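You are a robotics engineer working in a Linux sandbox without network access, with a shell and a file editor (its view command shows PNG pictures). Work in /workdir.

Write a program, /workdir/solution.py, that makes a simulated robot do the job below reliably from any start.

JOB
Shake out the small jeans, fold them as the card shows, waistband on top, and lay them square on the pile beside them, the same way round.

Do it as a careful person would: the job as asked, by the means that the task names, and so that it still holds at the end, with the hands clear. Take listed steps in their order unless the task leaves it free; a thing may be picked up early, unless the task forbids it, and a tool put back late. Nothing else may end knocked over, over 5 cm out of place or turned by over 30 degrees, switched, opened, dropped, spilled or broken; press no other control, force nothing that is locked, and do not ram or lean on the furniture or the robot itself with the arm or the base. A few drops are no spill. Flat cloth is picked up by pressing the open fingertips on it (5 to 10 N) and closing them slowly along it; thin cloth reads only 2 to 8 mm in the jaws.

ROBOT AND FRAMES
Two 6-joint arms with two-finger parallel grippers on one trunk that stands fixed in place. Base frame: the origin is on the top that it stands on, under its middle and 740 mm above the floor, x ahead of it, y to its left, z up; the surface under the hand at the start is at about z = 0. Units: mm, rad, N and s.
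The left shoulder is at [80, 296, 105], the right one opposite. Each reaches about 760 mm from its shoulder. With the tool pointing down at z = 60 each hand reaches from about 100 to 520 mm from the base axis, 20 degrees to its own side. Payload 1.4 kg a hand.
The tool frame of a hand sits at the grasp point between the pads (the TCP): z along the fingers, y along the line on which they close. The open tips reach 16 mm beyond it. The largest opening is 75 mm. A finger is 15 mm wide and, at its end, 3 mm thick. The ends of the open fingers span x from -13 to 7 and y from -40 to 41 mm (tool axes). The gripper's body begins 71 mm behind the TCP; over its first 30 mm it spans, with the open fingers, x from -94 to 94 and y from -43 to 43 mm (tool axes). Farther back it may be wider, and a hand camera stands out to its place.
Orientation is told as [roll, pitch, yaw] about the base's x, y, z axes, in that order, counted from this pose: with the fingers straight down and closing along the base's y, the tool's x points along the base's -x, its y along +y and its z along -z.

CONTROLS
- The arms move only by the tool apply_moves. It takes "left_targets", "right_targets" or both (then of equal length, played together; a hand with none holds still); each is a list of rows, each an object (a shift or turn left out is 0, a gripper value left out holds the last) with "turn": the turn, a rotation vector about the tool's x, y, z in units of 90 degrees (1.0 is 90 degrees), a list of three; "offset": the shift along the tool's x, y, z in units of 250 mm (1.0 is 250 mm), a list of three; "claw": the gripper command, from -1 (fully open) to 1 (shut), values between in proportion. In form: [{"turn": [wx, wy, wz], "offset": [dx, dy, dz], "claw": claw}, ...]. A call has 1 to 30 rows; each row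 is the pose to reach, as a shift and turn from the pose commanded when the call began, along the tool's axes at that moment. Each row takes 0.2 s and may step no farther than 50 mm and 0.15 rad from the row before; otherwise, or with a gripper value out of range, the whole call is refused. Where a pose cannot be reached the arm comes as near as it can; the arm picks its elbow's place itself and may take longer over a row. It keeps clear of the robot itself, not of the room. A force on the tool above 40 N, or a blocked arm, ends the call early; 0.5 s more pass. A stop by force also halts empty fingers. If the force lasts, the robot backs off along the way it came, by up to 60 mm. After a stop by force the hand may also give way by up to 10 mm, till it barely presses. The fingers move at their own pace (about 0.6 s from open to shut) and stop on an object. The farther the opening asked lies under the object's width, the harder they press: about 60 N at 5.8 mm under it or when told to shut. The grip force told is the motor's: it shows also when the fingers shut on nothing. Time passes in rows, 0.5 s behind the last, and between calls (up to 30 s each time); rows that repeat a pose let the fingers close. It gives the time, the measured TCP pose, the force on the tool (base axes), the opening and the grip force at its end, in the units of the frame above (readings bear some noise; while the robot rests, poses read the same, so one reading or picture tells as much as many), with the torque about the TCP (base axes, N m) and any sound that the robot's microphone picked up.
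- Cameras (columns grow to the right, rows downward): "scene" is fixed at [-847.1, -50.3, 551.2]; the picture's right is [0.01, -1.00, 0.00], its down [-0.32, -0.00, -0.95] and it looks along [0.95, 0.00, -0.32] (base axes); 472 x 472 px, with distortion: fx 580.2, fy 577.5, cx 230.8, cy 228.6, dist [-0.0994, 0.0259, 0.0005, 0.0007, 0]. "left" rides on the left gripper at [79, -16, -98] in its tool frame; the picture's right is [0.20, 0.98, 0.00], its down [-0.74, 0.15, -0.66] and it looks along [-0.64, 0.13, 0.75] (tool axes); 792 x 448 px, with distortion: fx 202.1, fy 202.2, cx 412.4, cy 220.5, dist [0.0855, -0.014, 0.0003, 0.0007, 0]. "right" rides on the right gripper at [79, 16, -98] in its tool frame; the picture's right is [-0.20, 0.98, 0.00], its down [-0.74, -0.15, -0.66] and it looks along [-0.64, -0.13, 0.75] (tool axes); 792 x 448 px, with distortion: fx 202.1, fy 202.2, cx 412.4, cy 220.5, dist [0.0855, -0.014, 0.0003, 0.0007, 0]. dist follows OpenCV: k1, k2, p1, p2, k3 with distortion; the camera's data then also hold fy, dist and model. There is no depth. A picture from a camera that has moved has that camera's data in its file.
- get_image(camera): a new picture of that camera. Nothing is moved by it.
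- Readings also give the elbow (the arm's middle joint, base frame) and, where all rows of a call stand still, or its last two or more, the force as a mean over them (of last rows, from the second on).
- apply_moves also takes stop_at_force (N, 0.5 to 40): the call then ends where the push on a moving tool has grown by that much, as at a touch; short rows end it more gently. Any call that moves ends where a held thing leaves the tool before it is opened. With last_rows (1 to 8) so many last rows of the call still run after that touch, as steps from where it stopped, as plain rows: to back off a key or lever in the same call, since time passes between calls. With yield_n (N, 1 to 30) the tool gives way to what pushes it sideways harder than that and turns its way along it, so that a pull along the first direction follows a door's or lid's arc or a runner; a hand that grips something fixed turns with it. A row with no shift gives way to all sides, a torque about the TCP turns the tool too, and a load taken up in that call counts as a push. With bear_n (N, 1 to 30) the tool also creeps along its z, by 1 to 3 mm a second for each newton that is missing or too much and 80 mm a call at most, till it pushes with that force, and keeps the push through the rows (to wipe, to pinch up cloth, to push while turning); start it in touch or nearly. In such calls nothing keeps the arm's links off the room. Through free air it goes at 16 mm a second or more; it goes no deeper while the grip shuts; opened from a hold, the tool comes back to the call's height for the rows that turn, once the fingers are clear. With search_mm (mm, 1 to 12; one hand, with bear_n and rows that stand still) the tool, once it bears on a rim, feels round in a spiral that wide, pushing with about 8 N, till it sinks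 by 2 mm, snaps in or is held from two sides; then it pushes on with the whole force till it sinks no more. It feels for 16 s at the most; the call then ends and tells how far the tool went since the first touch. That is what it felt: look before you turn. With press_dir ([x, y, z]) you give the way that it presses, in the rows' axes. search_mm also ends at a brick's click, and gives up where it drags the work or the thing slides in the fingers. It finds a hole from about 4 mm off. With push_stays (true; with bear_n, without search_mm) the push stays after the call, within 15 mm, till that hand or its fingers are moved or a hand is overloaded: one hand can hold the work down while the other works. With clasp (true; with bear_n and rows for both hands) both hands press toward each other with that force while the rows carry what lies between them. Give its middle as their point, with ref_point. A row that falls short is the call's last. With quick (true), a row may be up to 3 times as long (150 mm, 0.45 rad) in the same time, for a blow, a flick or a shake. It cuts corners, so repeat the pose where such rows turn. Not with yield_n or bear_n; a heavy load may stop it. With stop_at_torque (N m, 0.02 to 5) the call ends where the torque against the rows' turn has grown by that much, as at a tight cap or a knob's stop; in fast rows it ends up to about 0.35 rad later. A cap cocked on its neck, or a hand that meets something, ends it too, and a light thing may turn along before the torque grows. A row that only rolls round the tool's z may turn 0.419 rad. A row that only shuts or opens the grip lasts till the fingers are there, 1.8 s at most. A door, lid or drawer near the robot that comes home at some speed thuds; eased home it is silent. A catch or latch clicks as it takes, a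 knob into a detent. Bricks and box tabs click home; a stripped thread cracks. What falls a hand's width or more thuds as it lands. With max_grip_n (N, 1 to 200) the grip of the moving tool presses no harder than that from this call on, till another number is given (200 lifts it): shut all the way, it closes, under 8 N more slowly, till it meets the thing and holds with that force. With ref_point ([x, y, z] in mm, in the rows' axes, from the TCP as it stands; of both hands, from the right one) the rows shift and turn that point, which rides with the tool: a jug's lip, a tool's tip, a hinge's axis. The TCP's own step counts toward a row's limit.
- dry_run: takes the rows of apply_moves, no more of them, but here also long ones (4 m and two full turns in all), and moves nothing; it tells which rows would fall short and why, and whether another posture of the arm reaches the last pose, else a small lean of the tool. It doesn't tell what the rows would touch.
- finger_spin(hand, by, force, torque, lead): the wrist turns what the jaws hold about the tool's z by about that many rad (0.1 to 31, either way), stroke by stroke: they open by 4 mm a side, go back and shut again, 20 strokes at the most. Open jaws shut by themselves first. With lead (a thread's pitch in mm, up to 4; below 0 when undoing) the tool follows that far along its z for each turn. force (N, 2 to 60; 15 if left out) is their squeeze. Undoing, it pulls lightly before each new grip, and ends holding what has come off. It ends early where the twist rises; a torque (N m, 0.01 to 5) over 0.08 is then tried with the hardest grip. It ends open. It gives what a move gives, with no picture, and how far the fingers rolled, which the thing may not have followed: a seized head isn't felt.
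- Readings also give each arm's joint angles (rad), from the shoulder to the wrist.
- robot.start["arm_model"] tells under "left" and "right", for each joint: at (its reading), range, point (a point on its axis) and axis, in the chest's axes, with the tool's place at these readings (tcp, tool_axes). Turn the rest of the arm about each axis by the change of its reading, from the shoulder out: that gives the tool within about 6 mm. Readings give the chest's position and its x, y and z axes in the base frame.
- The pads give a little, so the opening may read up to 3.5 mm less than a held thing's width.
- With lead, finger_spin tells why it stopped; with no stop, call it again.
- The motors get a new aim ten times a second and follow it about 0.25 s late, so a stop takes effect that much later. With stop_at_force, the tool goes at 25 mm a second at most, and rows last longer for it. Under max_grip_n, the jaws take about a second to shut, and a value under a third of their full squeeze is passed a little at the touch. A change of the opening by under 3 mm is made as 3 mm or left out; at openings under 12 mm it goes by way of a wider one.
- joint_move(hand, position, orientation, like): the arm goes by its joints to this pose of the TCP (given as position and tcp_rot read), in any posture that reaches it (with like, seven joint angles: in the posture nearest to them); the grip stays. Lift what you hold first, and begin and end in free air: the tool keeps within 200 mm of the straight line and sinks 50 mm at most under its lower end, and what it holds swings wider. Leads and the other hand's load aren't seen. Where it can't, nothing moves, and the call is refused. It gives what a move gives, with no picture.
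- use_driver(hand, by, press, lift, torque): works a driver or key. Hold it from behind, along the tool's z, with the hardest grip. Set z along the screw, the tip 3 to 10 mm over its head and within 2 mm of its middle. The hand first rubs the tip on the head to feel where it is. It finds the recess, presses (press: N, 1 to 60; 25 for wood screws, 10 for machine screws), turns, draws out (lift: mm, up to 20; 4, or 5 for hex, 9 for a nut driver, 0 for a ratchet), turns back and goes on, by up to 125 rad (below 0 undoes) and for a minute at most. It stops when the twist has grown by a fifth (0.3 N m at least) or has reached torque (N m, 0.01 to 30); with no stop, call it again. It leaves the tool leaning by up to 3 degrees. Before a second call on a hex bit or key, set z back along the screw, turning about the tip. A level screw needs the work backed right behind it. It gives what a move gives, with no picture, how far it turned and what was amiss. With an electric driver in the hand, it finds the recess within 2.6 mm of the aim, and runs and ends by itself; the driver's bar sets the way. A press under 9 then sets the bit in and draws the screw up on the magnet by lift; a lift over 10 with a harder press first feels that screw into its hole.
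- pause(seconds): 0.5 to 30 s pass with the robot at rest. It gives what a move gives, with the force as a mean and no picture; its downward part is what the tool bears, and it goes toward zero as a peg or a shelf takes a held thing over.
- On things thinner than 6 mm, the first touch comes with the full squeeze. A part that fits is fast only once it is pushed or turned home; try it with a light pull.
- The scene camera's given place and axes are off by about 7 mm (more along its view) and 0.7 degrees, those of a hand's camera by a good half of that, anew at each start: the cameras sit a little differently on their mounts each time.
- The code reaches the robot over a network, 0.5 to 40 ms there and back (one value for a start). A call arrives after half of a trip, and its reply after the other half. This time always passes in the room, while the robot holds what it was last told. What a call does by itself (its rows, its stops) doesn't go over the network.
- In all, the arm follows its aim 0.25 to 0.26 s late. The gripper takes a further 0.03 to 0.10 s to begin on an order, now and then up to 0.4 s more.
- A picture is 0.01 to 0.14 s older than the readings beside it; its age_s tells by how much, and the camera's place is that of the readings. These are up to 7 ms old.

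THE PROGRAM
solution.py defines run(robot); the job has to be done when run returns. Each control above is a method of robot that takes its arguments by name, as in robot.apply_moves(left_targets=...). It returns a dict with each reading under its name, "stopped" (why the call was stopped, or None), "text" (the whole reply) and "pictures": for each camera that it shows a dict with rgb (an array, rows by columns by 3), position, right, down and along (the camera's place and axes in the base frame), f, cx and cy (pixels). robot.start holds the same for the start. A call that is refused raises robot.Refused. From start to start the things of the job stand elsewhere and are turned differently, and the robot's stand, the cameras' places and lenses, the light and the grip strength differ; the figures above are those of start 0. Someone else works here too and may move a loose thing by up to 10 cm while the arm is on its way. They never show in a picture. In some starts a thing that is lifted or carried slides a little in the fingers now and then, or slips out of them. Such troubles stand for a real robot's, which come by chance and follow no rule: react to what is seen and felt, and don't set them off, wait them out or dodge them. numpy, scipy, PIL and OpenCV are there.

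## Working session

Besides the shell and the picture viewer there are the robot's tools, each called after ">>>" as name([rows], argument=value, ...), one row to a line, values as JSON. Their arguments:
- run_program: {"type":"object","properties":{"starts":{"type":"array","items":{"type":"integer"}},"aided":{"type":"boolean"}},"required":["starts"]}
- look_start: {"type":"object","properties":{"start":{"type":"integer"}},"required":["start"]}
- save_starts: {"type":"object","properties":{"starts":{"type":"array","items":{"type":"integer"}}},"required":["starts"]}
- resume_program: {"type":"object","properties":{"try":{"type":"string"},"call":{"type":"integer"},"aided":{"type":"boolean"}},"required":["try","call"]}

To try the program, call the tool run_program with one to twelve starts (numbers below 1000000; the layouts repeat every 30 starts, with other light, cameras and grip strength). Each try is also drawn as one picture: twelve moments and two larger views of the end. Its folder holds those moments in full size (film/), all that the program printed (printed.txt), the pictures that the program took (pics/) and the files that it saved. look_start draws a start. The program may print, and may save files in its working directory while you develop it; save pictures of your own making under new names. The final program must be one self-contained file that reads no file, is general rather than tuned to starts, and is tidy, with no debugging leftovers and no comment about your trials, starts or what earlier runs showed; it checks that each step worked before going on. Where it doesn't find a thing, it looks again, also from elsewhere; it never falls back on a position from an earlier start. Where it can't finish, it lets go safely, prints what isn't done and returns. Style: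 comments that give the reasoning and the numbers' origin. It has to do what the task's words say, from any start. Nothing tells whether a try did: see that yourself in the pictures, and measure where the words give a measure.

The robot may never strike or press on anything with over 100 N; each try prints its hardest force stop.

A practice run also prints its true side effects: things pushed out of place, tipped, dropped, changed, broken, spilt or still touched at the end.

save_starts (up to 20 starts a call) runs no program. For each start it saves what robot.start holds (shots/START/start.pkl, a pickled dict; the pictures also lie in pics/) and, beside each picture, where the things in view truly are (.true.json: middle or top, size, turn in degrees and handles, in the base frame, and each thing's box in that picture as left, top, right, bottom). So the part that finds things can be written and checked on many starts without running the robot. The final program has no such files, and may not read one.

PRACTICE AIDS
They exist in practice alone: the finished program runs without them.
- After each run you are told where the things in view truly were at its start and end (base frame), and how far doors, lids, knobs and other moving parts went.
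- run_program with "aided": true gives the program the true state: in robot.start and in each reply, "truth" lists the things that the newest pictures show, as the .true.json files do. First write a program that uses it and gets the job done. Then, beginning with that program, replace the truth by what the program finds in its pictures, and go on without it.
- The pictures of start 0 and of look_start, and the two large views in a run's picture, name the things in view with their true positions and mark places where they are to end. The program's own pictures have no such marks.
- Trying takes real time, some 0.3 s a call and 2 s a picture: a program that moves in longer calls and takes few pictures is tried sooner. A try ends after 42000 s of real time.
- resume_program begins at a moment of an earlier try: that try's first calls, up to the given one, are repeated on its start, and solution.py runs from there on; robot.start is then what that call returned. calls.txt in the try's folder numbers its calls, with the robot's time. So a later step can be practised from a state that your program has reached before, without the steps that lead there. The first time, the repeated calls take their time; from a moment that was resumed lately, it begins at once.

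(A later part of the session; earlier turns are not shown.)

View /workdir/tmp/a.png

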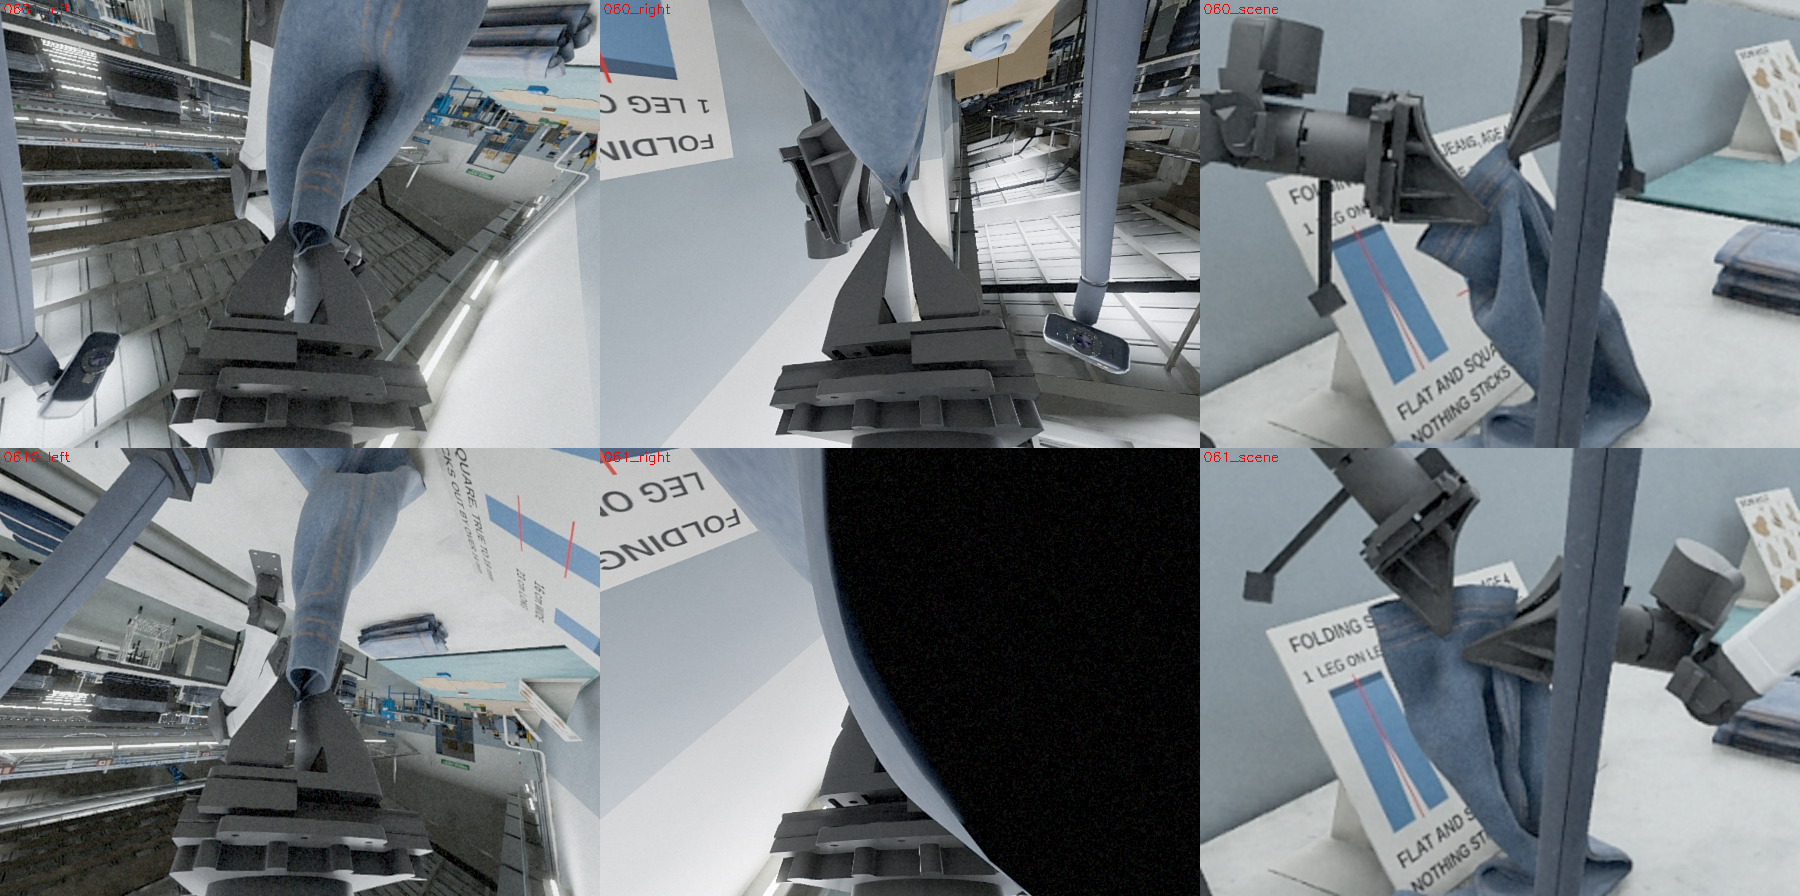

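```bash
cd /workdir && ls && wc -l fin/* && cat dev/mk.sh && cat fin/g_steps.py
```

```text
__pycache__
dev
fin
pics
runs
shots
solution.py
start0
tmp
  190 fin/a_arms.py
  167 fin/b_plan.py
  126 fin/c_move.py
  192 fin/d_cam.py
  176 fin/e_find.py
   85 fin/f_grip.py
  507 fin/g_steps.py
 1443 total
#!/bin/bash
# usage: mk.sh [dev parts] -> solution.py from fin/*.py and the dev parts
cd /workdir; cat fin/*.py > solution.py; for f in "$@"; do cat dev/$f.py >> solution.py; done; python3 -m py_compile solution.py
# ------------------------------------------------------------------ step 1: looking round
# Postures (see Q_LOW) from which the cameras see the table from 40 cm up, well over the card. They differ in
# every wrist joint, as the calibration needs. The right hand's second one looks down on the table's right end.
RIGHT_VIEWS = [(-0.35, -0.4, 0, -0.22, -0.25, 1.9), (-0.67, 0.48, -0.82, -0.52, -0.63, 1.45),
               (0.19, -0.37, 0.19, -0.15, -0.62, 0.25), (0.5, -0.4, 0, -0.22, -0.25, 1.9)]
LEFT_VIEWS = [(-0.6, -0.4, 0, -0.22, 0.25, -1.9), (-1.15, -0.4, 0, -0.22, 0.25, -1.9),
              (-1.2, -0.37, 0.19, -0.15, 0.62, -0.25), (-1.25, -0.45, 0, -0.22, -0.25, 1.9)]
LEFT_RAISED = np.array([-0.05, -0.45, -0.2, -0.2, 0, -0.2])     # drawn in above its own base
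LEFT_WATCHING = (-1.05, -0.57, -0.01, -0.29, 0.05, 2.0)         # beside the card, looking along its foot
LEFT_ASIDE = (-0.58, -0.66, 0.14, -0.34, -0.35, 1.95)           # 9 cm farther off, out of the hanging jeans' way


def leave_wall(left):
    """The left hand starts between the wall and the card's end: it backs out, wrist first, before it rises."""
    out = left.reach(left.tip + TABLE.at(-80, -20, 20), wrist_angles(left.joints) - [0.15, 0, 0])
    try:
        left.follow([np.clip(out, Q_LOW, Q_HIGH), LEFT_RAISED])
    except Trouble:     # it brushed the wall
        left.follow([left.shifted(left.joints, TABLE.at(-30, -40, 20)), LEFT_RAISED])


def calibrated_views(arm, views, known=()):
    pics = [arm.first_picture]
    for nudge in (0.0, 0.1):
        for view in views:
            arm.go(np.array(view) + nudge * np.array([1, 0, -1, 0, 1, 0]))
            pics.append(arm.picture())
        fitted = calibrate(arm, pics, known)
        if fitted is not None:
            return fitted[1:]
    raise Trouble("the %s hand's camera could not be calibrated" % arm.side)


def survey(left, right):
    """Calibrate both hands and find the card and the pile. Returns the points of the heap."""
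    room = right.room
    leave_wall(left)
    near = calibrated_views(right, RIGHT_VIEWS)
    right.go(RIGHT_VIEWS[0])
    pics = near + calibrated_views(left, LEFT_VIEWS, near)
    room.card = find_card(pics) or look_for(right, TABLE.area((150, 600), (250, 350), 130),
                                            lambda pic: find_card(pics + [pic]), "the card")
    left.go(LEFT_WATCHING)

    def sort_out(pic):
        pieces = cloth_in(room, near + [pic])
        if len(pieces) > 1:
            place = pieces[0].mean(0)
            room.pile = find_pile(room, pic, place, pile_top(near, place))
        return max(pieces[1:], key=len) if room.pile else None

    heap = sort_out(near.pop(1))
    return look_for(right, TABLE.area((300, 800), (-150, 150), 0), sort_out, "the pile") if heap is None else heap


def watch(left):
    """A picture of the working place, from the left hand."""
    left.go(LEFT_WATCHING)
    return left.picture()


def look_at_jeans(arm, points, height, read):
    """A new chart of the jeans that were last seen at these points, their points now, and what read makes of both."""
    def find(pic):
        chart = Chart(pic, height)
        pieces = loose_cloth(arm.room, chart)
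        found = read(chart, max(pieces, key=len)) if pieces else None
        return found and (chart, max(pieces, key=len), found)

    middle, long, wide = box(points)
    return look_for(arm, middle.area((-long / 2, long / 2), (-wide / 2, wide / 2), 10), find, "the pair of jeans")


# ------------------------------------------------------------------ step 2: shaking out
def work_axes(room, needed=630):
    """The table's axes, shifted to the left if the pile leaves less than the needed stretch of x free."""
    return TABLE.moved(np.clip(TABLE.of(room.pile.middle.origin)[0] - room.pile.width / 2 - needed, -50, 0), 0)


def hanging(room, x, y, z, towards, rise, weights=(3, 1, 1), slack=6):
    """A knot for the hand that holds one corner of the band, with the jaws one over the other."""
    return Knot(work_axes(room).at(x, y, z), TABLE.pointing(towards, rise, 90), weights, slack)


NIP = 22                                # along the band from its corner: enough for a 15 mm finger, too little to pucker
ALOFT = (140, 85, 670, 95, 10, 2)       # by a corner, the jeans hang 625 mm long, and the arm sags 25 mm


def peel(arm, heap):
    """One leg lies folded across the waistband: take it by its tip and lay it back, away from the band.

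    Returns where the band's corner should then lie. The distances are those of jeans dropped in this way.
    """
    for _ in range(3):
        chart, heap, axes = look_at_jeans(arm, heap, 8.0, lambda chart, points: heap_axes(points))
        tip = Frame(outermost(heap[axes.of(heap)[0] < 60], axes.moved(0, 0, -66).x, 6), axes.angle)
        # The leg unfolds at 110 degrees, but the arm's base may stand there. 255 mm out it is still slack.
        ends = [axes.moved(25, 10, 110 + off).at(255, 0) for off in sorted(range(-60, 61, 3), key=abs)]
        over, end = axes.at(42, 18), max(ends, key=lambda place: min(length(place - arm.base), 178))
        swing = np.clip(np.degrees(bearing(end - arm.base) - bearing(over - arm.base)), -70, 70)
        back = [Knot(place + z * UP, axes.closing(k * swing), (0.6, 0.1, 0.2), slack) for place, z, k, slack in
                ((over, 300, 0, 10), ((over + end) / 2, 220, 0.5, 15), (end, 85, 1, 10), (end, 150, 1, 15))]
        way = pinch(arm, Grip(tip.moved(-40, 53), 6, FULL_OPEN, 0, 0, FULL_OPEN, 7, np.eye(3)), chart, back)
        if way:
            arm.follow(way[:-1], 40)
            arm.play([(arm.aim, 50)] * 2 + arm.paced(way[-1:]))
            return axes.moved(-22, -80, -10)
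    raise Trouble("the upper leg could not be gripped")


def take_corner(arm, corner):
    """Nip the waistband's free corner, where it is folded at the side seam, and hang the jeans from it."""
    def find(pic):
        chart = Chart(pic, 8.0)
        found = find_corner(nearest(loose_cloth(room, chart), corner.origin), corner, (15, 85), 15, 35)
        return found and (chart, found)

    room = arm.room
    aloft = hanging(room, *ALOFT)
    for bite in (NIP, NIP + 3, NIP + 6):       # a deeper bite holds more surely, but puckers the band
        chart, corner = look_for(arm, corner.area((-40, 180), (-30, 90), 5), find, "the waistband")
        turn = np.degrees(corner.angle - TABLE.angle)
        up = [hanging(room, *work_axes(room).of(corner.origin + k * (aloft.tip - corner.origin)), z, towards, rise, 0.4, 11)
              for k, z, towards, rise in ((0.25, 178, turn, -65), (0.65, 455, (turn + 95) / 2, -15))]
        way = pinch(arm, Grip(corner.moved(bite, 14, 180), 4, bite + 24, 1.5, 15, 5.6, 6, HALF_TURN), chart, up + [aloft])
        if way:
            return arm.follow(way)
    raise Trouble("the waistband could not be gripped")


# ------------------------------------------------------------------ step 3: leg on leg
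# Two ways to lay the waist out, as knots (see hanging). The jeans are drawn along the table till the band's lower corner,
# 200 mm under the hand, meets it; the hand then draws the band towards the robot, so that this corner trails out flat.
LAYS = [[(220, 115, 480, 110, -10), (380, 130, 350, 110, -45), (520, 130, 235, 120, -70), (505, 20, 170, 120, -70),
         (480, -80, 110, 105, -60), (470, -170, 35, 90, -50)],
        [(200, 105, 480, 60, -10), (350, 120, 340, 50, -50), (480, 135, 200, 60, -80), (430, 40, 150, 70, -75),
         (420, -70, 110, 80, -60), (470, -170, 35, 90, -50)]]
BACK_ALOFT = [(430, -20, 250, 90, -50, 0.5, 10), (300, 60, 480, 85, -10, 0.5, 10), ALOFT]


def free_corner(room, pic):
    """The band's far corner after a lay, unless it is tucked under: then the outline is blunt there."""
    axes = work_axes(room)
    points = nearest(loose_cloth(room, Chart(pic, 9.0)), axes.at(350, 0))
    points = points[abs(axes.of(points)[0] - 460) < 130]
    if len(points):
        corner = outermost(points, axes.moved(0, 0, 45).x, 2)
        return corner if opening_angle(points, corner) < 118 else None


def spread(arm, lay):
    """Shake the jeans and lay their waist out flat, keeping hold. Returns the place of the band's other corner."""
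    room = arm.room
    shake(arm)
    way = arm.plan([hanging(room, *k, 0.5, 11) for k in lay[:2]] + [hanging(room, *k) for k in lay[2:-1]]
                   + [hanging(room, *lay[-1], (10, 2, 2), 3)])
    arm.follow(way[:3], 38)
    arm.follow(way[3:], 32)
    check_hold(arm)
    return free_corner(room, watch(arm.other))


def side_seam(room, pic, guess, height=8.0):
    """The band's lower corner in a picture from just above it, as axes: x down the side seam, y along the band."""
    chart = Chart(pic, height)
    points = Chart.POINTS[ndimage.binary_opening((chart.blue > 0.14) & (chart.light > 0.2), iterations=2) & off_pile(room, chart)]
    near = points[length(points - guess.origin) < 55]
    if len(near) < 30:
        return guess
    guess = Frame(outermost(near, guess.moved(0, 0, -135).x, 3), guess.angle)
    seam = find_corner(points, guess, (8, 50), 12, 22)
    return Frame(guess.origin, seam.angle) if seam and abs(seam.angle - guess.angle) < 0.3 else guess


PIN = (16, 16)          # how far inside the lower corner to aim; it stands off the table, so it seems farther than it is
PINNED = (10, 17)       # the fingers should rest as far inside it as they have come to lie inside the held one
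BOTH_HALVES = 3.5       # half of the band, two layers, reads 3 mm in the jaws; both halves read 4 or more


def fold_over(arm, corner):
    """Carry the held corner over the other one. Returns the spot to press it on, with x towards the side seam."""
    # As the band is folded over, the lower corner rolls outward by some 25 mm: keep looking at it on the way.
    start = arm.here.tip * [1, 1, 0]
    seam = Frame(corner + TABLE.at(0, 25), bearing(corner - start) + np.radians(80))
    for arc in (((0.15, 75, -25, (8, 0.3, 0.3), 5), (0.55, 105, 0, (8, 0.3, 0.3), 5)),
                ((0.8, 85, 0, (8, 0.3, 0.3), 4), (0.94, 55, 0, (20, 2, 2), 2)), ((0.98, 52, 0, (20, 2, 2), 2),)):
        arm.follow(arm.plan([Knot(start + k * (seam.at(*PIN) - start) + z * UP, TABLE.closing(95 - 20 * k, -tilt), *how)
                             for k, z, tilt, *how in arc]), 30)
        seam = side_seam(arm.room, arm.picture(), seam)
    return seam.moved(*PIN, -85)


def join_corners(arm, spot):
    """Press the held corner on the other one and grip both. Tells whether the jaws hold both.

    Let go, the fold would spring back. So one finger keeps it pinned while the other reaches past the lower corner.
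    """
    for leeway in (3, 4, np.inf):       # 10 mm between the corners would put the hems 50 mm apart
        grip = Grip(spot, 8, 48, 6, 22, 11, 6, np.eye(3))
        wide = np.r_[np.arange(16, grip.opening - 3, 9.0), grip.opening]
        reach = [(w, jaws(grip, w - 3, tilt=tilt)) for w, tilt in zip(wide, np.linspace(-3, -9, len(wide)))]
        reach += [(grip.opening, jaws(grip, grip.opening, tilt=tilt)) for tilt in (0, None)]
        openings, knots = zip(*reach, *closing(grip))
        q = steer(arm, [jaws(grip, 4, tilt=0), *knots, *lifting(grip)], arm.aim)
        above = arm.shifted(q[0], 24 * UP)
        arm.play(arm.paced([above], 20) + [above])
        pressed = q[1:-2] + touch_down(arm, q[0], grip.force)
        # Level with the fingertips, the lower corner is seen true to them, whatever the calibration has missed.
        wanted = Frame(arm.tip, spot.angle).moved(0, 0, 90).moved(-PINNED[0], -PINNED[1])
        off = side_seam(arm.room, arm.picture(), wanted, arm.tip[2] + 2).origin - wanted.origin
        if length(off) < leeway:
            break
        spot = Frame(spot.origin + off * min(1, 14 / length(off)), spot.angle)
    stroke(arm, pressed[:len(reach)], openings, grip.force)
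    stroke(arm, pressed[len(reach):], openings[len(reach):], grip.force)
    arm.follow([q[-2:]])
    check_hold(arm)
    return arm.width > BOTH_HALVES


def holding(frame, x, y, z, towards, rise, roll=0, weights=(1, 3, 1), slack=3):
    """A knot for a hand that holds the halved band upright, with the jaws side by side."""
    return Knot(frame.at(x, y, z), frame.pointing(towards, rise, roll), weights, slack)


# Up between the pile and the card, then over to the mast, where the arm reaches highest (see holding). The fingers rise
# and turn as the band does when the weight comes to hang under its corner, so that the grip doesn't kink it.
HOIST = [(445, 130, 400, 75, -10, 0, 0.5, 12), (325, 135, 620, 95, 22, 0, 0.5, 10), (16, 150, 665, 140, 28)]


def hoist(arm):
    """Hang the jeans by the joined corners, so that leg falls on leg. Tells whether both corners stayed in the jaws."""
    arm.other.go(LEFT_ASIDE)
    # The hand first leans away from the pile, so that the wrist unwinds the right way round.
    away = Knot(arm.here.tip + TABLE.at(-30, -8, 100), TABLE.closing(85, -15) @ turn_about(1, np.radians(-27)), 0.5, 8)
    arm.follow(arm.plan([away] + [holding(TABLE, *k) for k in HOIST]))
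    check_hold(arm)
    return arm.width > BOTH_HALVES


def flat(frame, x, y, z, towards=90, rise=0, roll=0, weights=3, slack=3):
    """A knot for the hand that holds the band flat. The angles are the band's; the fingers cross it at 15 degrees."""
    return Knot(frame.at(x, y, z), frame.pointing(towards, rise, roll) @ turn_about(1, np.radians(-15)), weights, slack)


# Where the hands can face each other, before the mast: the origin is under the held corners, and x runs along the band.
MEETING, MEETING_HEIGHT = TABLE.moved(118, 118, 127), 305.0
# The way there bends to the right, so that the legs come to lie on the table instead of piling up under the hands.
TO_MEETING = [(30, 150, 600, 140, 20), (150, 140, 530, 140, 10), (250, 130, 400, 140, -5), (200, 120, 320, 155, -15)]
# (x, up, rise): the band slopes down at 45 degrees. The left fingers drop over it, shut, and swing it up till it is level.
LEFT_IN = [(70, 45, -15), (20, -8, -8), (16, -32, -5), (24, -57, -5), (45, -43, -28), (58, -21, -52)]
# (x, y, up, towards, roll): the halves flare apart below the band, and a fingertip would catch on their edges. So the
# open right fingers first go along the top of the band, and only then down its faces, to below the left ones.
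RIGHT_IN = [(0, 0, 0, 5, -25), (4, 13, 2, 10, -14), (34, 13, -4, 20, -10), (43, 10, -40, 24, -10), (43, 0, -40, 20, -12),
            (43, 0, -20, 5, -45)]
# (x, y, up, rise): let go, the band's free end curls to one side. The left fingers start it off towards the mast.
LEFT_OUT = [(72, 14, -16, -55), (88, 32, -4, -58), (100, 30, 45, -58), (120, 0, 75, -48)]


def grip_flat(right, left):
    """Held by its very corner, the band droops and curls. The left hand holds it while the right one takes half of it."""
    band, z = MEETING, MEETING_HEIGHT
    right.follow(right.plan([holding(TABLE, *k, 0, 1, 8) for k in TO_MEETING] + [holding(band, 0, 0, z, 50, -15, 0, 8, 1)]))
    right.settle()
    way = plan(left, [holding(band, x, 0, z + up, 180, rise, 0, 60, 1) for x, up, rise in LEFT_IN])
    left.play(left.way_to(way[0][-1], FULL_OPEN))
    trim = left.settle()
    left.follow(way[1:4], 25, (trim, trim))
    left.squeeze(0)
    held = left.width > BOTH_HALVES
    if held:
        left.follow(way[4:], 25, (trim, trim))
        way = right.plan([flat(band, x, y, z + up, towards, 5, roll, 20, 1) for x, y, up, towards, roll in RIGHT_IN])
        right.follow(way[:1], 30)
        trim = right.settle(1)
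        right.squeeze(FULL_OPEN)
        right.follow(way[1:-1], 14, (trim, trim))
        right.squeeze(0)
        if right.width > 12:        # a finger is 15 mm wide: the jaws have caught one of the left hand's
            right.play([(right.aim, 45), right.shifted(right.aim, -6 * band.x - 8 * UP)])
            right.squeeze(0)
    left.squeeze(20 if held else 45)
    left.follow(left.plan([holding(band, x, y, z + up, 180, rise, 0, 2, 2) for x, y, up, rise in LEFT_OUT]), 25)
    if held:
        right.follow(way[-1:])
    left.go(LEFT_ASIDE)
    check_hold(right)
    return held


def halve(arm):
    """Fold the waist side seam on side seam; the hand ends up holding both halves of the band, flat."""
    for lay in 3 * LAYS:
        corner = spread(arm, lay)
        joined = corner is not None and join_corners(arm, fold_over(arm, corner))
        if joined and hoist(arm) and grip_flat(arm, arm.other):
            return
        arm.follow(arm.plan([hanging(arm.room, *k) for k in BACK_ALOFT[-1 if joined else 0:]]))
    raise Trouble("the corners of the waistband could not be joined")


# ------------------------------------------------------------------ step 4: the first fold of three
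def lane_in(room):
    """Axes for drawing the jeans out: from beside the mast, past the card, to where the fold will lie, short of the pile."""
    axes = work_axes(room, 570)
    clear = -room.card.foot.of(axes.at(430, 0))[1]
    middle = np.clip(clear - 88, 108, 150)
    start, band = axes.at(26, min(middle + 30, 150)), axes.at(300, middle)
    axes = Frame(start, bearing(band - start))
    return axes, min(axes.of(room.pile.middle.origin)[0] - room.pile.width / 2 - 75, 515)


# Knots over the lane: (share of its length, height, towards, rise, roll), see flat. The halved jeans hang 585 mm long.
RAISE = [(0.8, 400, 97, -10, -25, 0.5, 12), (0.5, 620, 97, 5, -45, 0.5, 10), (0, 650, 92, 9, -45, 10)]
# The hand first glides almost level, so that the hems trail instead of flipping over, and sinks as the legs lie down.
DRAG = [(0.01, 590, 92, 5, -45), (0.3, 555, 92, 3, -45), (0.4, 520, 92, 0, -40), (0.58, 450, 97, 0, -30),
        (0.8, 355, 97, 0, -20), (0.95, 260, 97, 0, -15), (1, 195, 97, 0, -15)]
# In the legs' axes: an arc that leaves the band 190 mm and the fold 415 mm from the hems. That is a little short of
# the card's 230 mm between them, as the fold spreads when it is patted flat.
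FOLD_BACK = [(484, 92, 145, 90, 0, -20), (421, 102, 150, 90, -5, -35), (343, 118, 135, 90, -10, -57),
             (272, 130, 105, 90, -10, -82)]
# The band's free end hangs 70 mm under the fingers. Once it touches, they draw away sideways, or it would roll under.
LAY_BAND = [(248, 130, 77, 90, -12, -92), (246, 108, 54, 90, -16, -92), (247, 80, 41, 90, -22, -90), (247, 86, 28, 90, -32, -90)]
PINCH_ROOM = 285        # a hand that leans 40 degrees clears its own base from this far ahead (the base frame's x)
KNEE = 112              # a leg's width there


def find_legs(room, pic, lane):
    """Axes along the legs from the hems' corner at the side seam; how wide the legs lie; whether the upper one is twisted."""
    chart = Chart(pic, 6.0)
    points = nearest(loose_cloth(room, chart), lane.at(200, -45))
    if not len(points):
        return None, np.inf, True
    legs, marks = lane, np.arange(70, 270, 10)      # the side seam is straight from the hem, which may curl, to the thigh
    for _ in range(2):
        legs = legs.moved(np.percentile(legs.of(points)[0], 0.2), 0)
        x, y = legs.of(points)
        slope, offset = np.polyfit(marks, [y[abs(x - mark) < 3].min(initial=y.max()) for mark in marks], 1)
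        legs = legs.moved(0, offset, np.degrees(np.arctan(slope)))
    if abs(legs.angle - lane.angle) > 0.4:
        return None, np.inf, True
    x, y = legs.of(points)
    width = np.ptp(np.percentile(y[x < 200], [0.3, 99.7]))
    # A twist lays a crease across the leg. Its shade takes a third of the light or more; the denim's wash, a fifth.
    x, y = legs.of(Chart.POINTS)
    light = ndimage.gaussian_filter(chart.light, 1.0)[(abs(x - 165) < 125) & (abs(y - KNEE / 2) < 30)]
    return legs, width, np.percentile(light, 2) < 0.73 * np.median(light)


def wanted_shift(room, legs):
    """How much nearer the card the legs should lie: the last pinch needs room before the arm's base."""
    needed = (PINCH_ROOM + 15 - legs.at(190, 80)[0]) / legs.y[0]
    x, y = room.card.foot.of(legs.at([0, 190, 405], [110, 160, 155]))       # the far edge, once the waist is laid back
    return min(max(needed, 0), -y[abs(x) < room.card.half].max(initial=-60))


def draw_out(arm):
    """Hang the halved jeans, shake them, and draw them out along the lane, hems first, till leg lies on leg."""
    def along_lane(path):
        return arm.plan([flat(lane, share * run, shift, z, towards + np.interp(share, (0.4, 1), (turns[0], 0)), *rest)
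                         for share, z, towards, *rest in path])

    lane, run = lane_in(arm.room)
    turns = [0, 15, 30, -15, 15, 0, 0]      # unless the band is turned at the mast, a stray leg falls the same way again
    shift = np.clip(wanted_shift(arm.room, lane.moved(75, -85, -7)), 0, 45)      # the side seam trails 85 mm beside the hand
    arm.follow(along_lane(RAISE[-1:]))
    for leeway in (0, 3, 8, 14, 24, 45):        # the waist is 50 mm wider than the legs and will cover that much
        shake(arm)
        way = along_lane(DRAG)
        trim = arm.settle(1)
        arm.follow(way, 36, (trim, 0.5 * trim))
        check_hold(arm)
        legs, width, twisted = find_legs(arm.room, watch(arm.other), lane)
        together = width < KNEE + 20 + leeway and (leeway > 40 or not twisted)
        if width < 175:         # wider than that, a leg has strayed and the side seam tells nothing
            before, shift = shift, np.clip(shift + wanted_shift(arm.room, legs), -25, 55)
            if together and abs(shift - before) < 16 + 2 * leeway:
                return legs, 0.5 * trim
        if not together:
            turns.pop(0)
        arm.other.go(LEFT_ASIDE)
        arm.follow(along_lane(RAISE))
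    raise Trouble("the legs would not lie on each other")


def fold_waist_back(arm, legs, trim):
    """Lay the waist back over the legs and let go of it."""
    way = arm.plan([flat(legs, *k) for k in FOLD_BACK] + [flat(legs, *k, 3, 1.5) for k in LAY_BAND])
    arm.follow(way[:4], 32, (trim, 0.4 * trim))
    arm.follow(way[4:], 16, (0.4 * trim, 0.3 * trim))
    check_hold(arm)
    let_go(arm, arm.plan(leaving(arm.here, 26)), 26)


# ------------------------------------------------------------------ step 5: the second fold, onto the pile
BITE = 38           # one finger presses this far inside the band's edge, the other on the legs before it
ALL_LAYERS = 9.5    # the halved band and a ridge of both legs read 10 to 13 mm in the jaws; with a part missing, 9 or less
# (x, share of the swing, height, tilt) from where the pinch is to end: the packet, 200 mm long under the fingers, sets
# its fold down at the pile's far end and is laid over in a quarter circle.
ONTO_PILE = [(-208, 1, 245, 25), (-205, 1, 188, 35), (-175, 0.85, 155, 40), (-115, 0.55, 122, 45), (-58, 0.3, 90, 50),
             (-18, 0.1, 55, 58), (0, 0, 22, 60)]


def over_pile(arm):
    """A picture from above the pile. The calibration has seen this posture, so it is truer than any other."""
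    arm.play(arm.way_to(RIGHT_VIEWS[1], PEEK, 140.0))
    return arm.picture()


def look_at_pile(arm):
    def find(pic):
        return find_pile(arm.room, pic, pile.middle.origin, pile.top)

    pile = arm.room.pile
    return find(over_pile(arm)) or look_for(arm, pile.middle.area((-150, 150), (-125, 125), pile.top), find, "the pile")


def lay_on_pile(arm, legs):
    """Pinch the band with the legs under it, and lay the packet on the pile, fold first; the hems tuck under."""
    room = arm.room
    pile = room.pile = look_at_pile(arm)
    points = legs.area((0, 420), (0, 170), 0)
    for bite in (BITE, BITE + 5, BITE + 10):
        chart, points, band = look_at_jeans(arm, points, 20.0, lambda chart, points: find_band(chart, points, legs.x))
        spot = band.moved(bite, 0, 180)
        # The hand must lean to reach the pile, but within 30 cm of the arm's base its camera would then meet that.
        leaning = np.interp(band.origin[0], (PINCH_ROOM - 30, PINCH_ROOM - 5), (20, 40))
        # The wrist gives 34 degrees over the pile; any other lean at the pinch swings the hanging fold sideways.
        lean, swing = turn_about(1, -np.radians(leaning)), 1.1 * (34 - leaning)
        # Let go, the pinched ridge slips back 15 mm, and the leaning fingers leave it 8 mm aside and a degree askew.
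        end = pile.middle.moved((band.of(points)[0].max() - bite) / 2 + 15, 8, -1)
        turn = (np.degrees(end.angle - spot.angle) + 180) % 360 - 180
        knots = [Knot(spot.at(x, 0, z), spot.closing(k * turn, -tilt) @ lean, weights, 6) for x, z, k, tilt, weights in
                 ((-47, 130, 0, 20, (1, 4, 1)), (-142, 225, 0.15, 0, (1, 4, 1)), (-222, 325, 0.5, 0, (0.3, 2, 0.3)))]
        knots += [Knot(end.at(x, k * swing, pile.top + 8 + z), end.closing(0, -tilt) @ lean,
                       *(((1, 4, 1), 2) if z > 60 else (3, 1.5))) for x, k, z, tilt in ONTO_PILE]
        way = pinch(arm, Grip(spot, 20, FULL_OPEN, 12, 15, 22, 9, lean), chart, knots + leaving(knots[-1], 42), ALL_LAYERS)
        if way:
            arm.follow(way[:6], 32)
            check_hold(arm)
            trim = arm.settle(1)
            arm.follow(way[6:-4], 24, (trim, 0.3 * trim))
            return let_go(arm, way[-4:], 42)
    raise Trouble("the folded jeans could not be gripped")


PATS = [(-35, -55), (-80, -45), (-80, 45), (30, -45), (60, 25), (98, 25)]       # in the pile's axes


def smooth_down(arm):
    """Pat down the fold, which stands open in a loop, and the band's ends, which the pinch has lifted."""
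    pile = arm.room.pile
    turn = pile.middle.closing(0) @ turn_about(1, np.radians(-35))
    way = plan(arm, [Knot(pile.middle.at(x, y, pile.top + z), turn, 0.5, 1) for x, y in PATS for z in (85, 30, 85)])
    arm.play(arm.way_to(way[0][-1], 25, pile.top + 70))
    for over, down, up in zip(way[::3], way[1::3], way[2::3]):
        arm.play(arm.paced([over]) + [over[-1], (over[-1] + down[-1]) / 2, down[-1]] + [arm.pressing(down[-1], 6)] * 3
                 + [down[-1], up[-1]])


def inspect(arm):
    """Check that the jeans lie square on the pile, the same way round, and nowhere over its edges."""
    room, pile = arm.room, arm.room.pile
    pic = over_pile(arm)
    grown = find_pile(room, pic, pile.middle.origin, pile.top + 30)
    if not grown or grown.middle.x @ pile.middle.x < np.cos(np.radians(10)):       # 10 degrees are 25 mm at a corner
        raise Trouble("the jeans don't lie like the others")
    denim = Chart(pic, pile.top + 8).denim & Chart(pic, pile.top + 45).denim       # its underside and its top, as in find_pile
    x, y = pile.middle.of(nearest(patches(room, denim), pile.middle.origin))
    over = np.percentile(np.maximum(abs(x) - pile.length / 2, abs(y) - pile.width / 2), 99.9) if len(x) else np.inf
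    if over > 15:
        raise Trouble("the jeans stick out from the pile by %.0f mm" % over)


# ------------------------------------------------------------------ the job
def give_up(left, right):
    """Lower what the right hand holds to the table, let go, and draw both hands clear."""
    def put_down():
        if right.opening < 1 and right.width > 1.2 and right.tip[2] > 130:
            right.follow(right.plan([Knot(TABLE.at(400, 110, 90), TABLE.pointing(60, -60), 0.2, 15)]), 30)

    for step in (lambda: left.squeeze(45), lambda: left.go(LEFT_ASIDE), put_down, lambda: right.squeeze(45),
                 lambda: right.follow(right.plan(leaving(right.here))), lambda: right.go(RIGHT_VIEWS[0])):
        try:
            step()
        except (Trouble, right.robot.Refused) as trouble:
            print("While letting go:", trouble)


def run(robot):
    room = Room()
    left, right = Arm(robot, room, "left"), Arm(robot, room, "right")
    left.other, right.other = right, left
    to_do = ["shaken out", "folded", "laid square on the pile"]
    try:
        take_corner(right, peel(right, survey(left, right)))
        to_do.pop(0)
        halve(right)
        legs, trim = draw_out(right)
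        fold_waist_back(right, legs, trim)
        lay_on_pile(right, legs)
        to_do.pop(0)
        smooth_down(right)
        inspect(right)
    except (Trouble, robot.Refused) as trouble:
        print("Not done: the jeans are not %s; %s." % (", nor ".join(to_do), trouble))
        give_up(left, right)
```

```bash
cd /workdir && cat dev/x23.py && cat dev/tail.py
```

```text
def restore(robot):
    D=pickle.load(open(f'/workdir/tmp/res_{START}.pkl','rb')); spy=Spy(robot); spy.start=dict(robot.start,pictures={s:D['lens'] for s in('left','right')})
    room=Room(); L,R=Arm(spy,room,'left'),Arm(spy,room,'right'); L.other,R.other=R,L
    R.bias,R.shift,R.mount,R.cast=D['cal']; L.bias,L.shift,L.mount,L.cast=D['lcal']; R.read(robot.start); L.read(robot.start)
    room.card=Card(Frame(*D['card']),230.); room.pile=Pile(Frame(*D['pile']),240,186,D['top']); return L,R
wrap(Arm,'squeeze',lambda r,a,w:(print('SQ',a.side,w,a.width),snap('sq','left','right'))[3:] or None)
def run(robot):
    left,right=restore(robot); left.opening=right.opening=0.; print('widths',left.width,right.width,'F',robot.start['left_force'],'tips',uvz(left.tip,MEETING),uvz(right.tip,MEETING)); snap('now','left','right','scene')
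    t=REC[-1]['truth']; print([uvz(k,MEETING) for k in t['own_corners']+[t['neck']]]); dump()


# ================================================================== development only
import os, sys, time, pickle, traceback
T0=time.time(); LOG=open('log.txt','w'); REC=[]; ARMS={}; STATE={'t':0,'cpu':time.process_time()}
START=int(os.getcwd().split('start')[-1].split('_')[0]); N=START//30%12
def log(*a): print(*a,file=LOG,flush=True)
STEPS='survey peel take_corner spread fold_over join_corners halve hoist grip_flat draw_out fold_waist_back lay_on_pile smooth_down slide inspect after_run give_up run'.split()
def where():
    f=sys._getframe(1); names=[]
    while f:
        names.append(f.f_code.co_name); f=f.f_back
    k=min(names.index(s) for s in STEPS if s in names)
    sub=[n for n in names[:k] if n in('shake','stroke','let_go','touch_down','pinch','look_at_jeans','look_at_pile','sighted','look_for')]
    return names[k]+('.'+sub[-1 if 'look' in sub[0] else 0] if sub else '')
def I(*v): return np.round(np.hstack(v)).astype(int).tolist()
def uvz(p,F=TABLE): p=np.r_[p,0][:3]; return I(*F.of(p),p[2])
def show(v):
    if isinstance(v,Frame): return 'F%s@%.0f'%(uvz(v.origin)[:2],np.degrees(v.angle-TABLE.angle))
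    if isinstance(v,np.ndarray): return str(uvz(v)) if v.shape==(3,) else 'pts%d'%(len(v)*4)
    if isinstance(v,tuple): return '('+' '.join(map(show,v))+')'
    return '%.3g'%v if isinstance(v,(float,int,np.number)) else str(v) if v is None else type(v).__name__
def dump():
    pickle.dump((REC,{s:(a.bias,a.shift,a.mount) for s,a in ARMS.items()}),open('rec.pkl','wb'))
class Spy:
    def __init__(s,robot): s.r=robot; s.start=robot.start; s.Refused=robot.Refused
    def apply_moves(s,**k):
        cpu=time.process_time()-STATE['cpu']; r=s.r.apply_moves(**k); STATE.update(last=r,cpu=time.process_time(),used=cpu); return r
    def get_image(s,camera,extra=''):
        r=s.r.get_image(camera=camera); T=r.get('truth') or []; t=([t for t in T if t['name']=='small jeans'] or [None])[0]; R=ARMS['right']; tag=where()+extra
        REC.append(dict(r['pictures'][camera],rgb=None,side=camera,joints=ARMS[camera].joints if camera in ARMS else None,tag=tag,truth=t,pile=[k for k in T if k['name'].startswith('folded')],tip=R.tip,width=R.width,turn=R.pose_at(R.joints)[1]))
        log('PIC',len(REC)-1,tag,camera,'tip',uvz(R.tip),'w',R.width,*([[uvz(k) for k in t['own_corners']+[t['neck']]],'top',t['top_z']] if t else [])); dump()
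        return r
def snap(extra,*cams):
    for c in cams or ('left',): ARMS['right'].robot.get_image(c,'+'+extra)
def wrap(owner,name,after):
    f=owner[name] if isinstance(owner,dict) else getattr(owner,name)
    def g(*a,**k):
        r=f(*a,**k); v=after(r,*a,**k); return r if v is None else v[0]
    owner.__setitem__(name,g) if isinstance(owner,dict) else setattr(owner,name,g)
G=globals()
wrap(Arm,'__init__',lambda r,a,*_:ARMS.__setitem__(a.side,a))
_send=Arm.send
def send(a,rows,quick):
    try: return _send(a,rows,quick)
    finally:
        L=STATE['last']; log('  move',where(),a.side[0],len(rows),'t',L['t'],'cpu %.1f'%STATE['used'],'wall',round(time.time()-T0),'tip',uvz(a.tip),'err',I(np.array(uvz(a.tip))-uvz(a.tip_at(rows[-1,:6]))),'F',I(L[a.side+'_force']),'w',a.width,L['stopped'] or '',*[l for l in L['text'].split('\n') if 'reach' in l or 'sound' in l or 'heard' in l])
Arm.send=send
def planned(way,arm,knots,start=None):
    q=np.array([l[-1] for l in way]); R=arm.pose_at(q)[1]
    log('  plan',where(),'gap',I(arm.room.clearance(arm,np.vstack(way),12.).min()),'tip',I(length(arm.tip_at(q)-[k.tip for k in knots])),'turn',['/'.join(map(str,I(np.degrees(np.arccos(np.clip((r*k.turn).sum(0),-1,1)))))) for r,k in zip(R,knots)])
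wrap(G,'plan',planned)
for n in 'find_card find_pile pile_top heap_axes find_corner opening_angle changed free_corner find_legs lane_in outermost find_band'.split()+G.get('MORE',[]):
    if n in G: wrap(G,n,lambda r,*a,n=n,**k:log('SEE',n,show(r)))
wrap(G,'calibrate',lambda r,a,*_:log('CAL',a.side,r is not None,np.degrees(a.bias).round(1),a.shift.round(1)))
wrap(G,'stroke',lambda r,a,q,w,f:(log('HELD',where(),a.width),snap('shut','right'))[2:] or None)
wrap(G,'shake',lambda r,a:snap('hang','left','scene'))
wrap(Arm,'follow',lambda r,a,*_,**k:snap('f') if a.side=='right' else None)
wrap(G,'let_go',lambda r,*a:snap('free'))
_run=run
def run(robot):
    try:
        _run(Spy(robot))
        if 'after_run' in G: after_run()
    except Exception:
        log(traceback.format_exc()); print('crash',traceback.format_exc().split('\n')[-2])
    dump()
```

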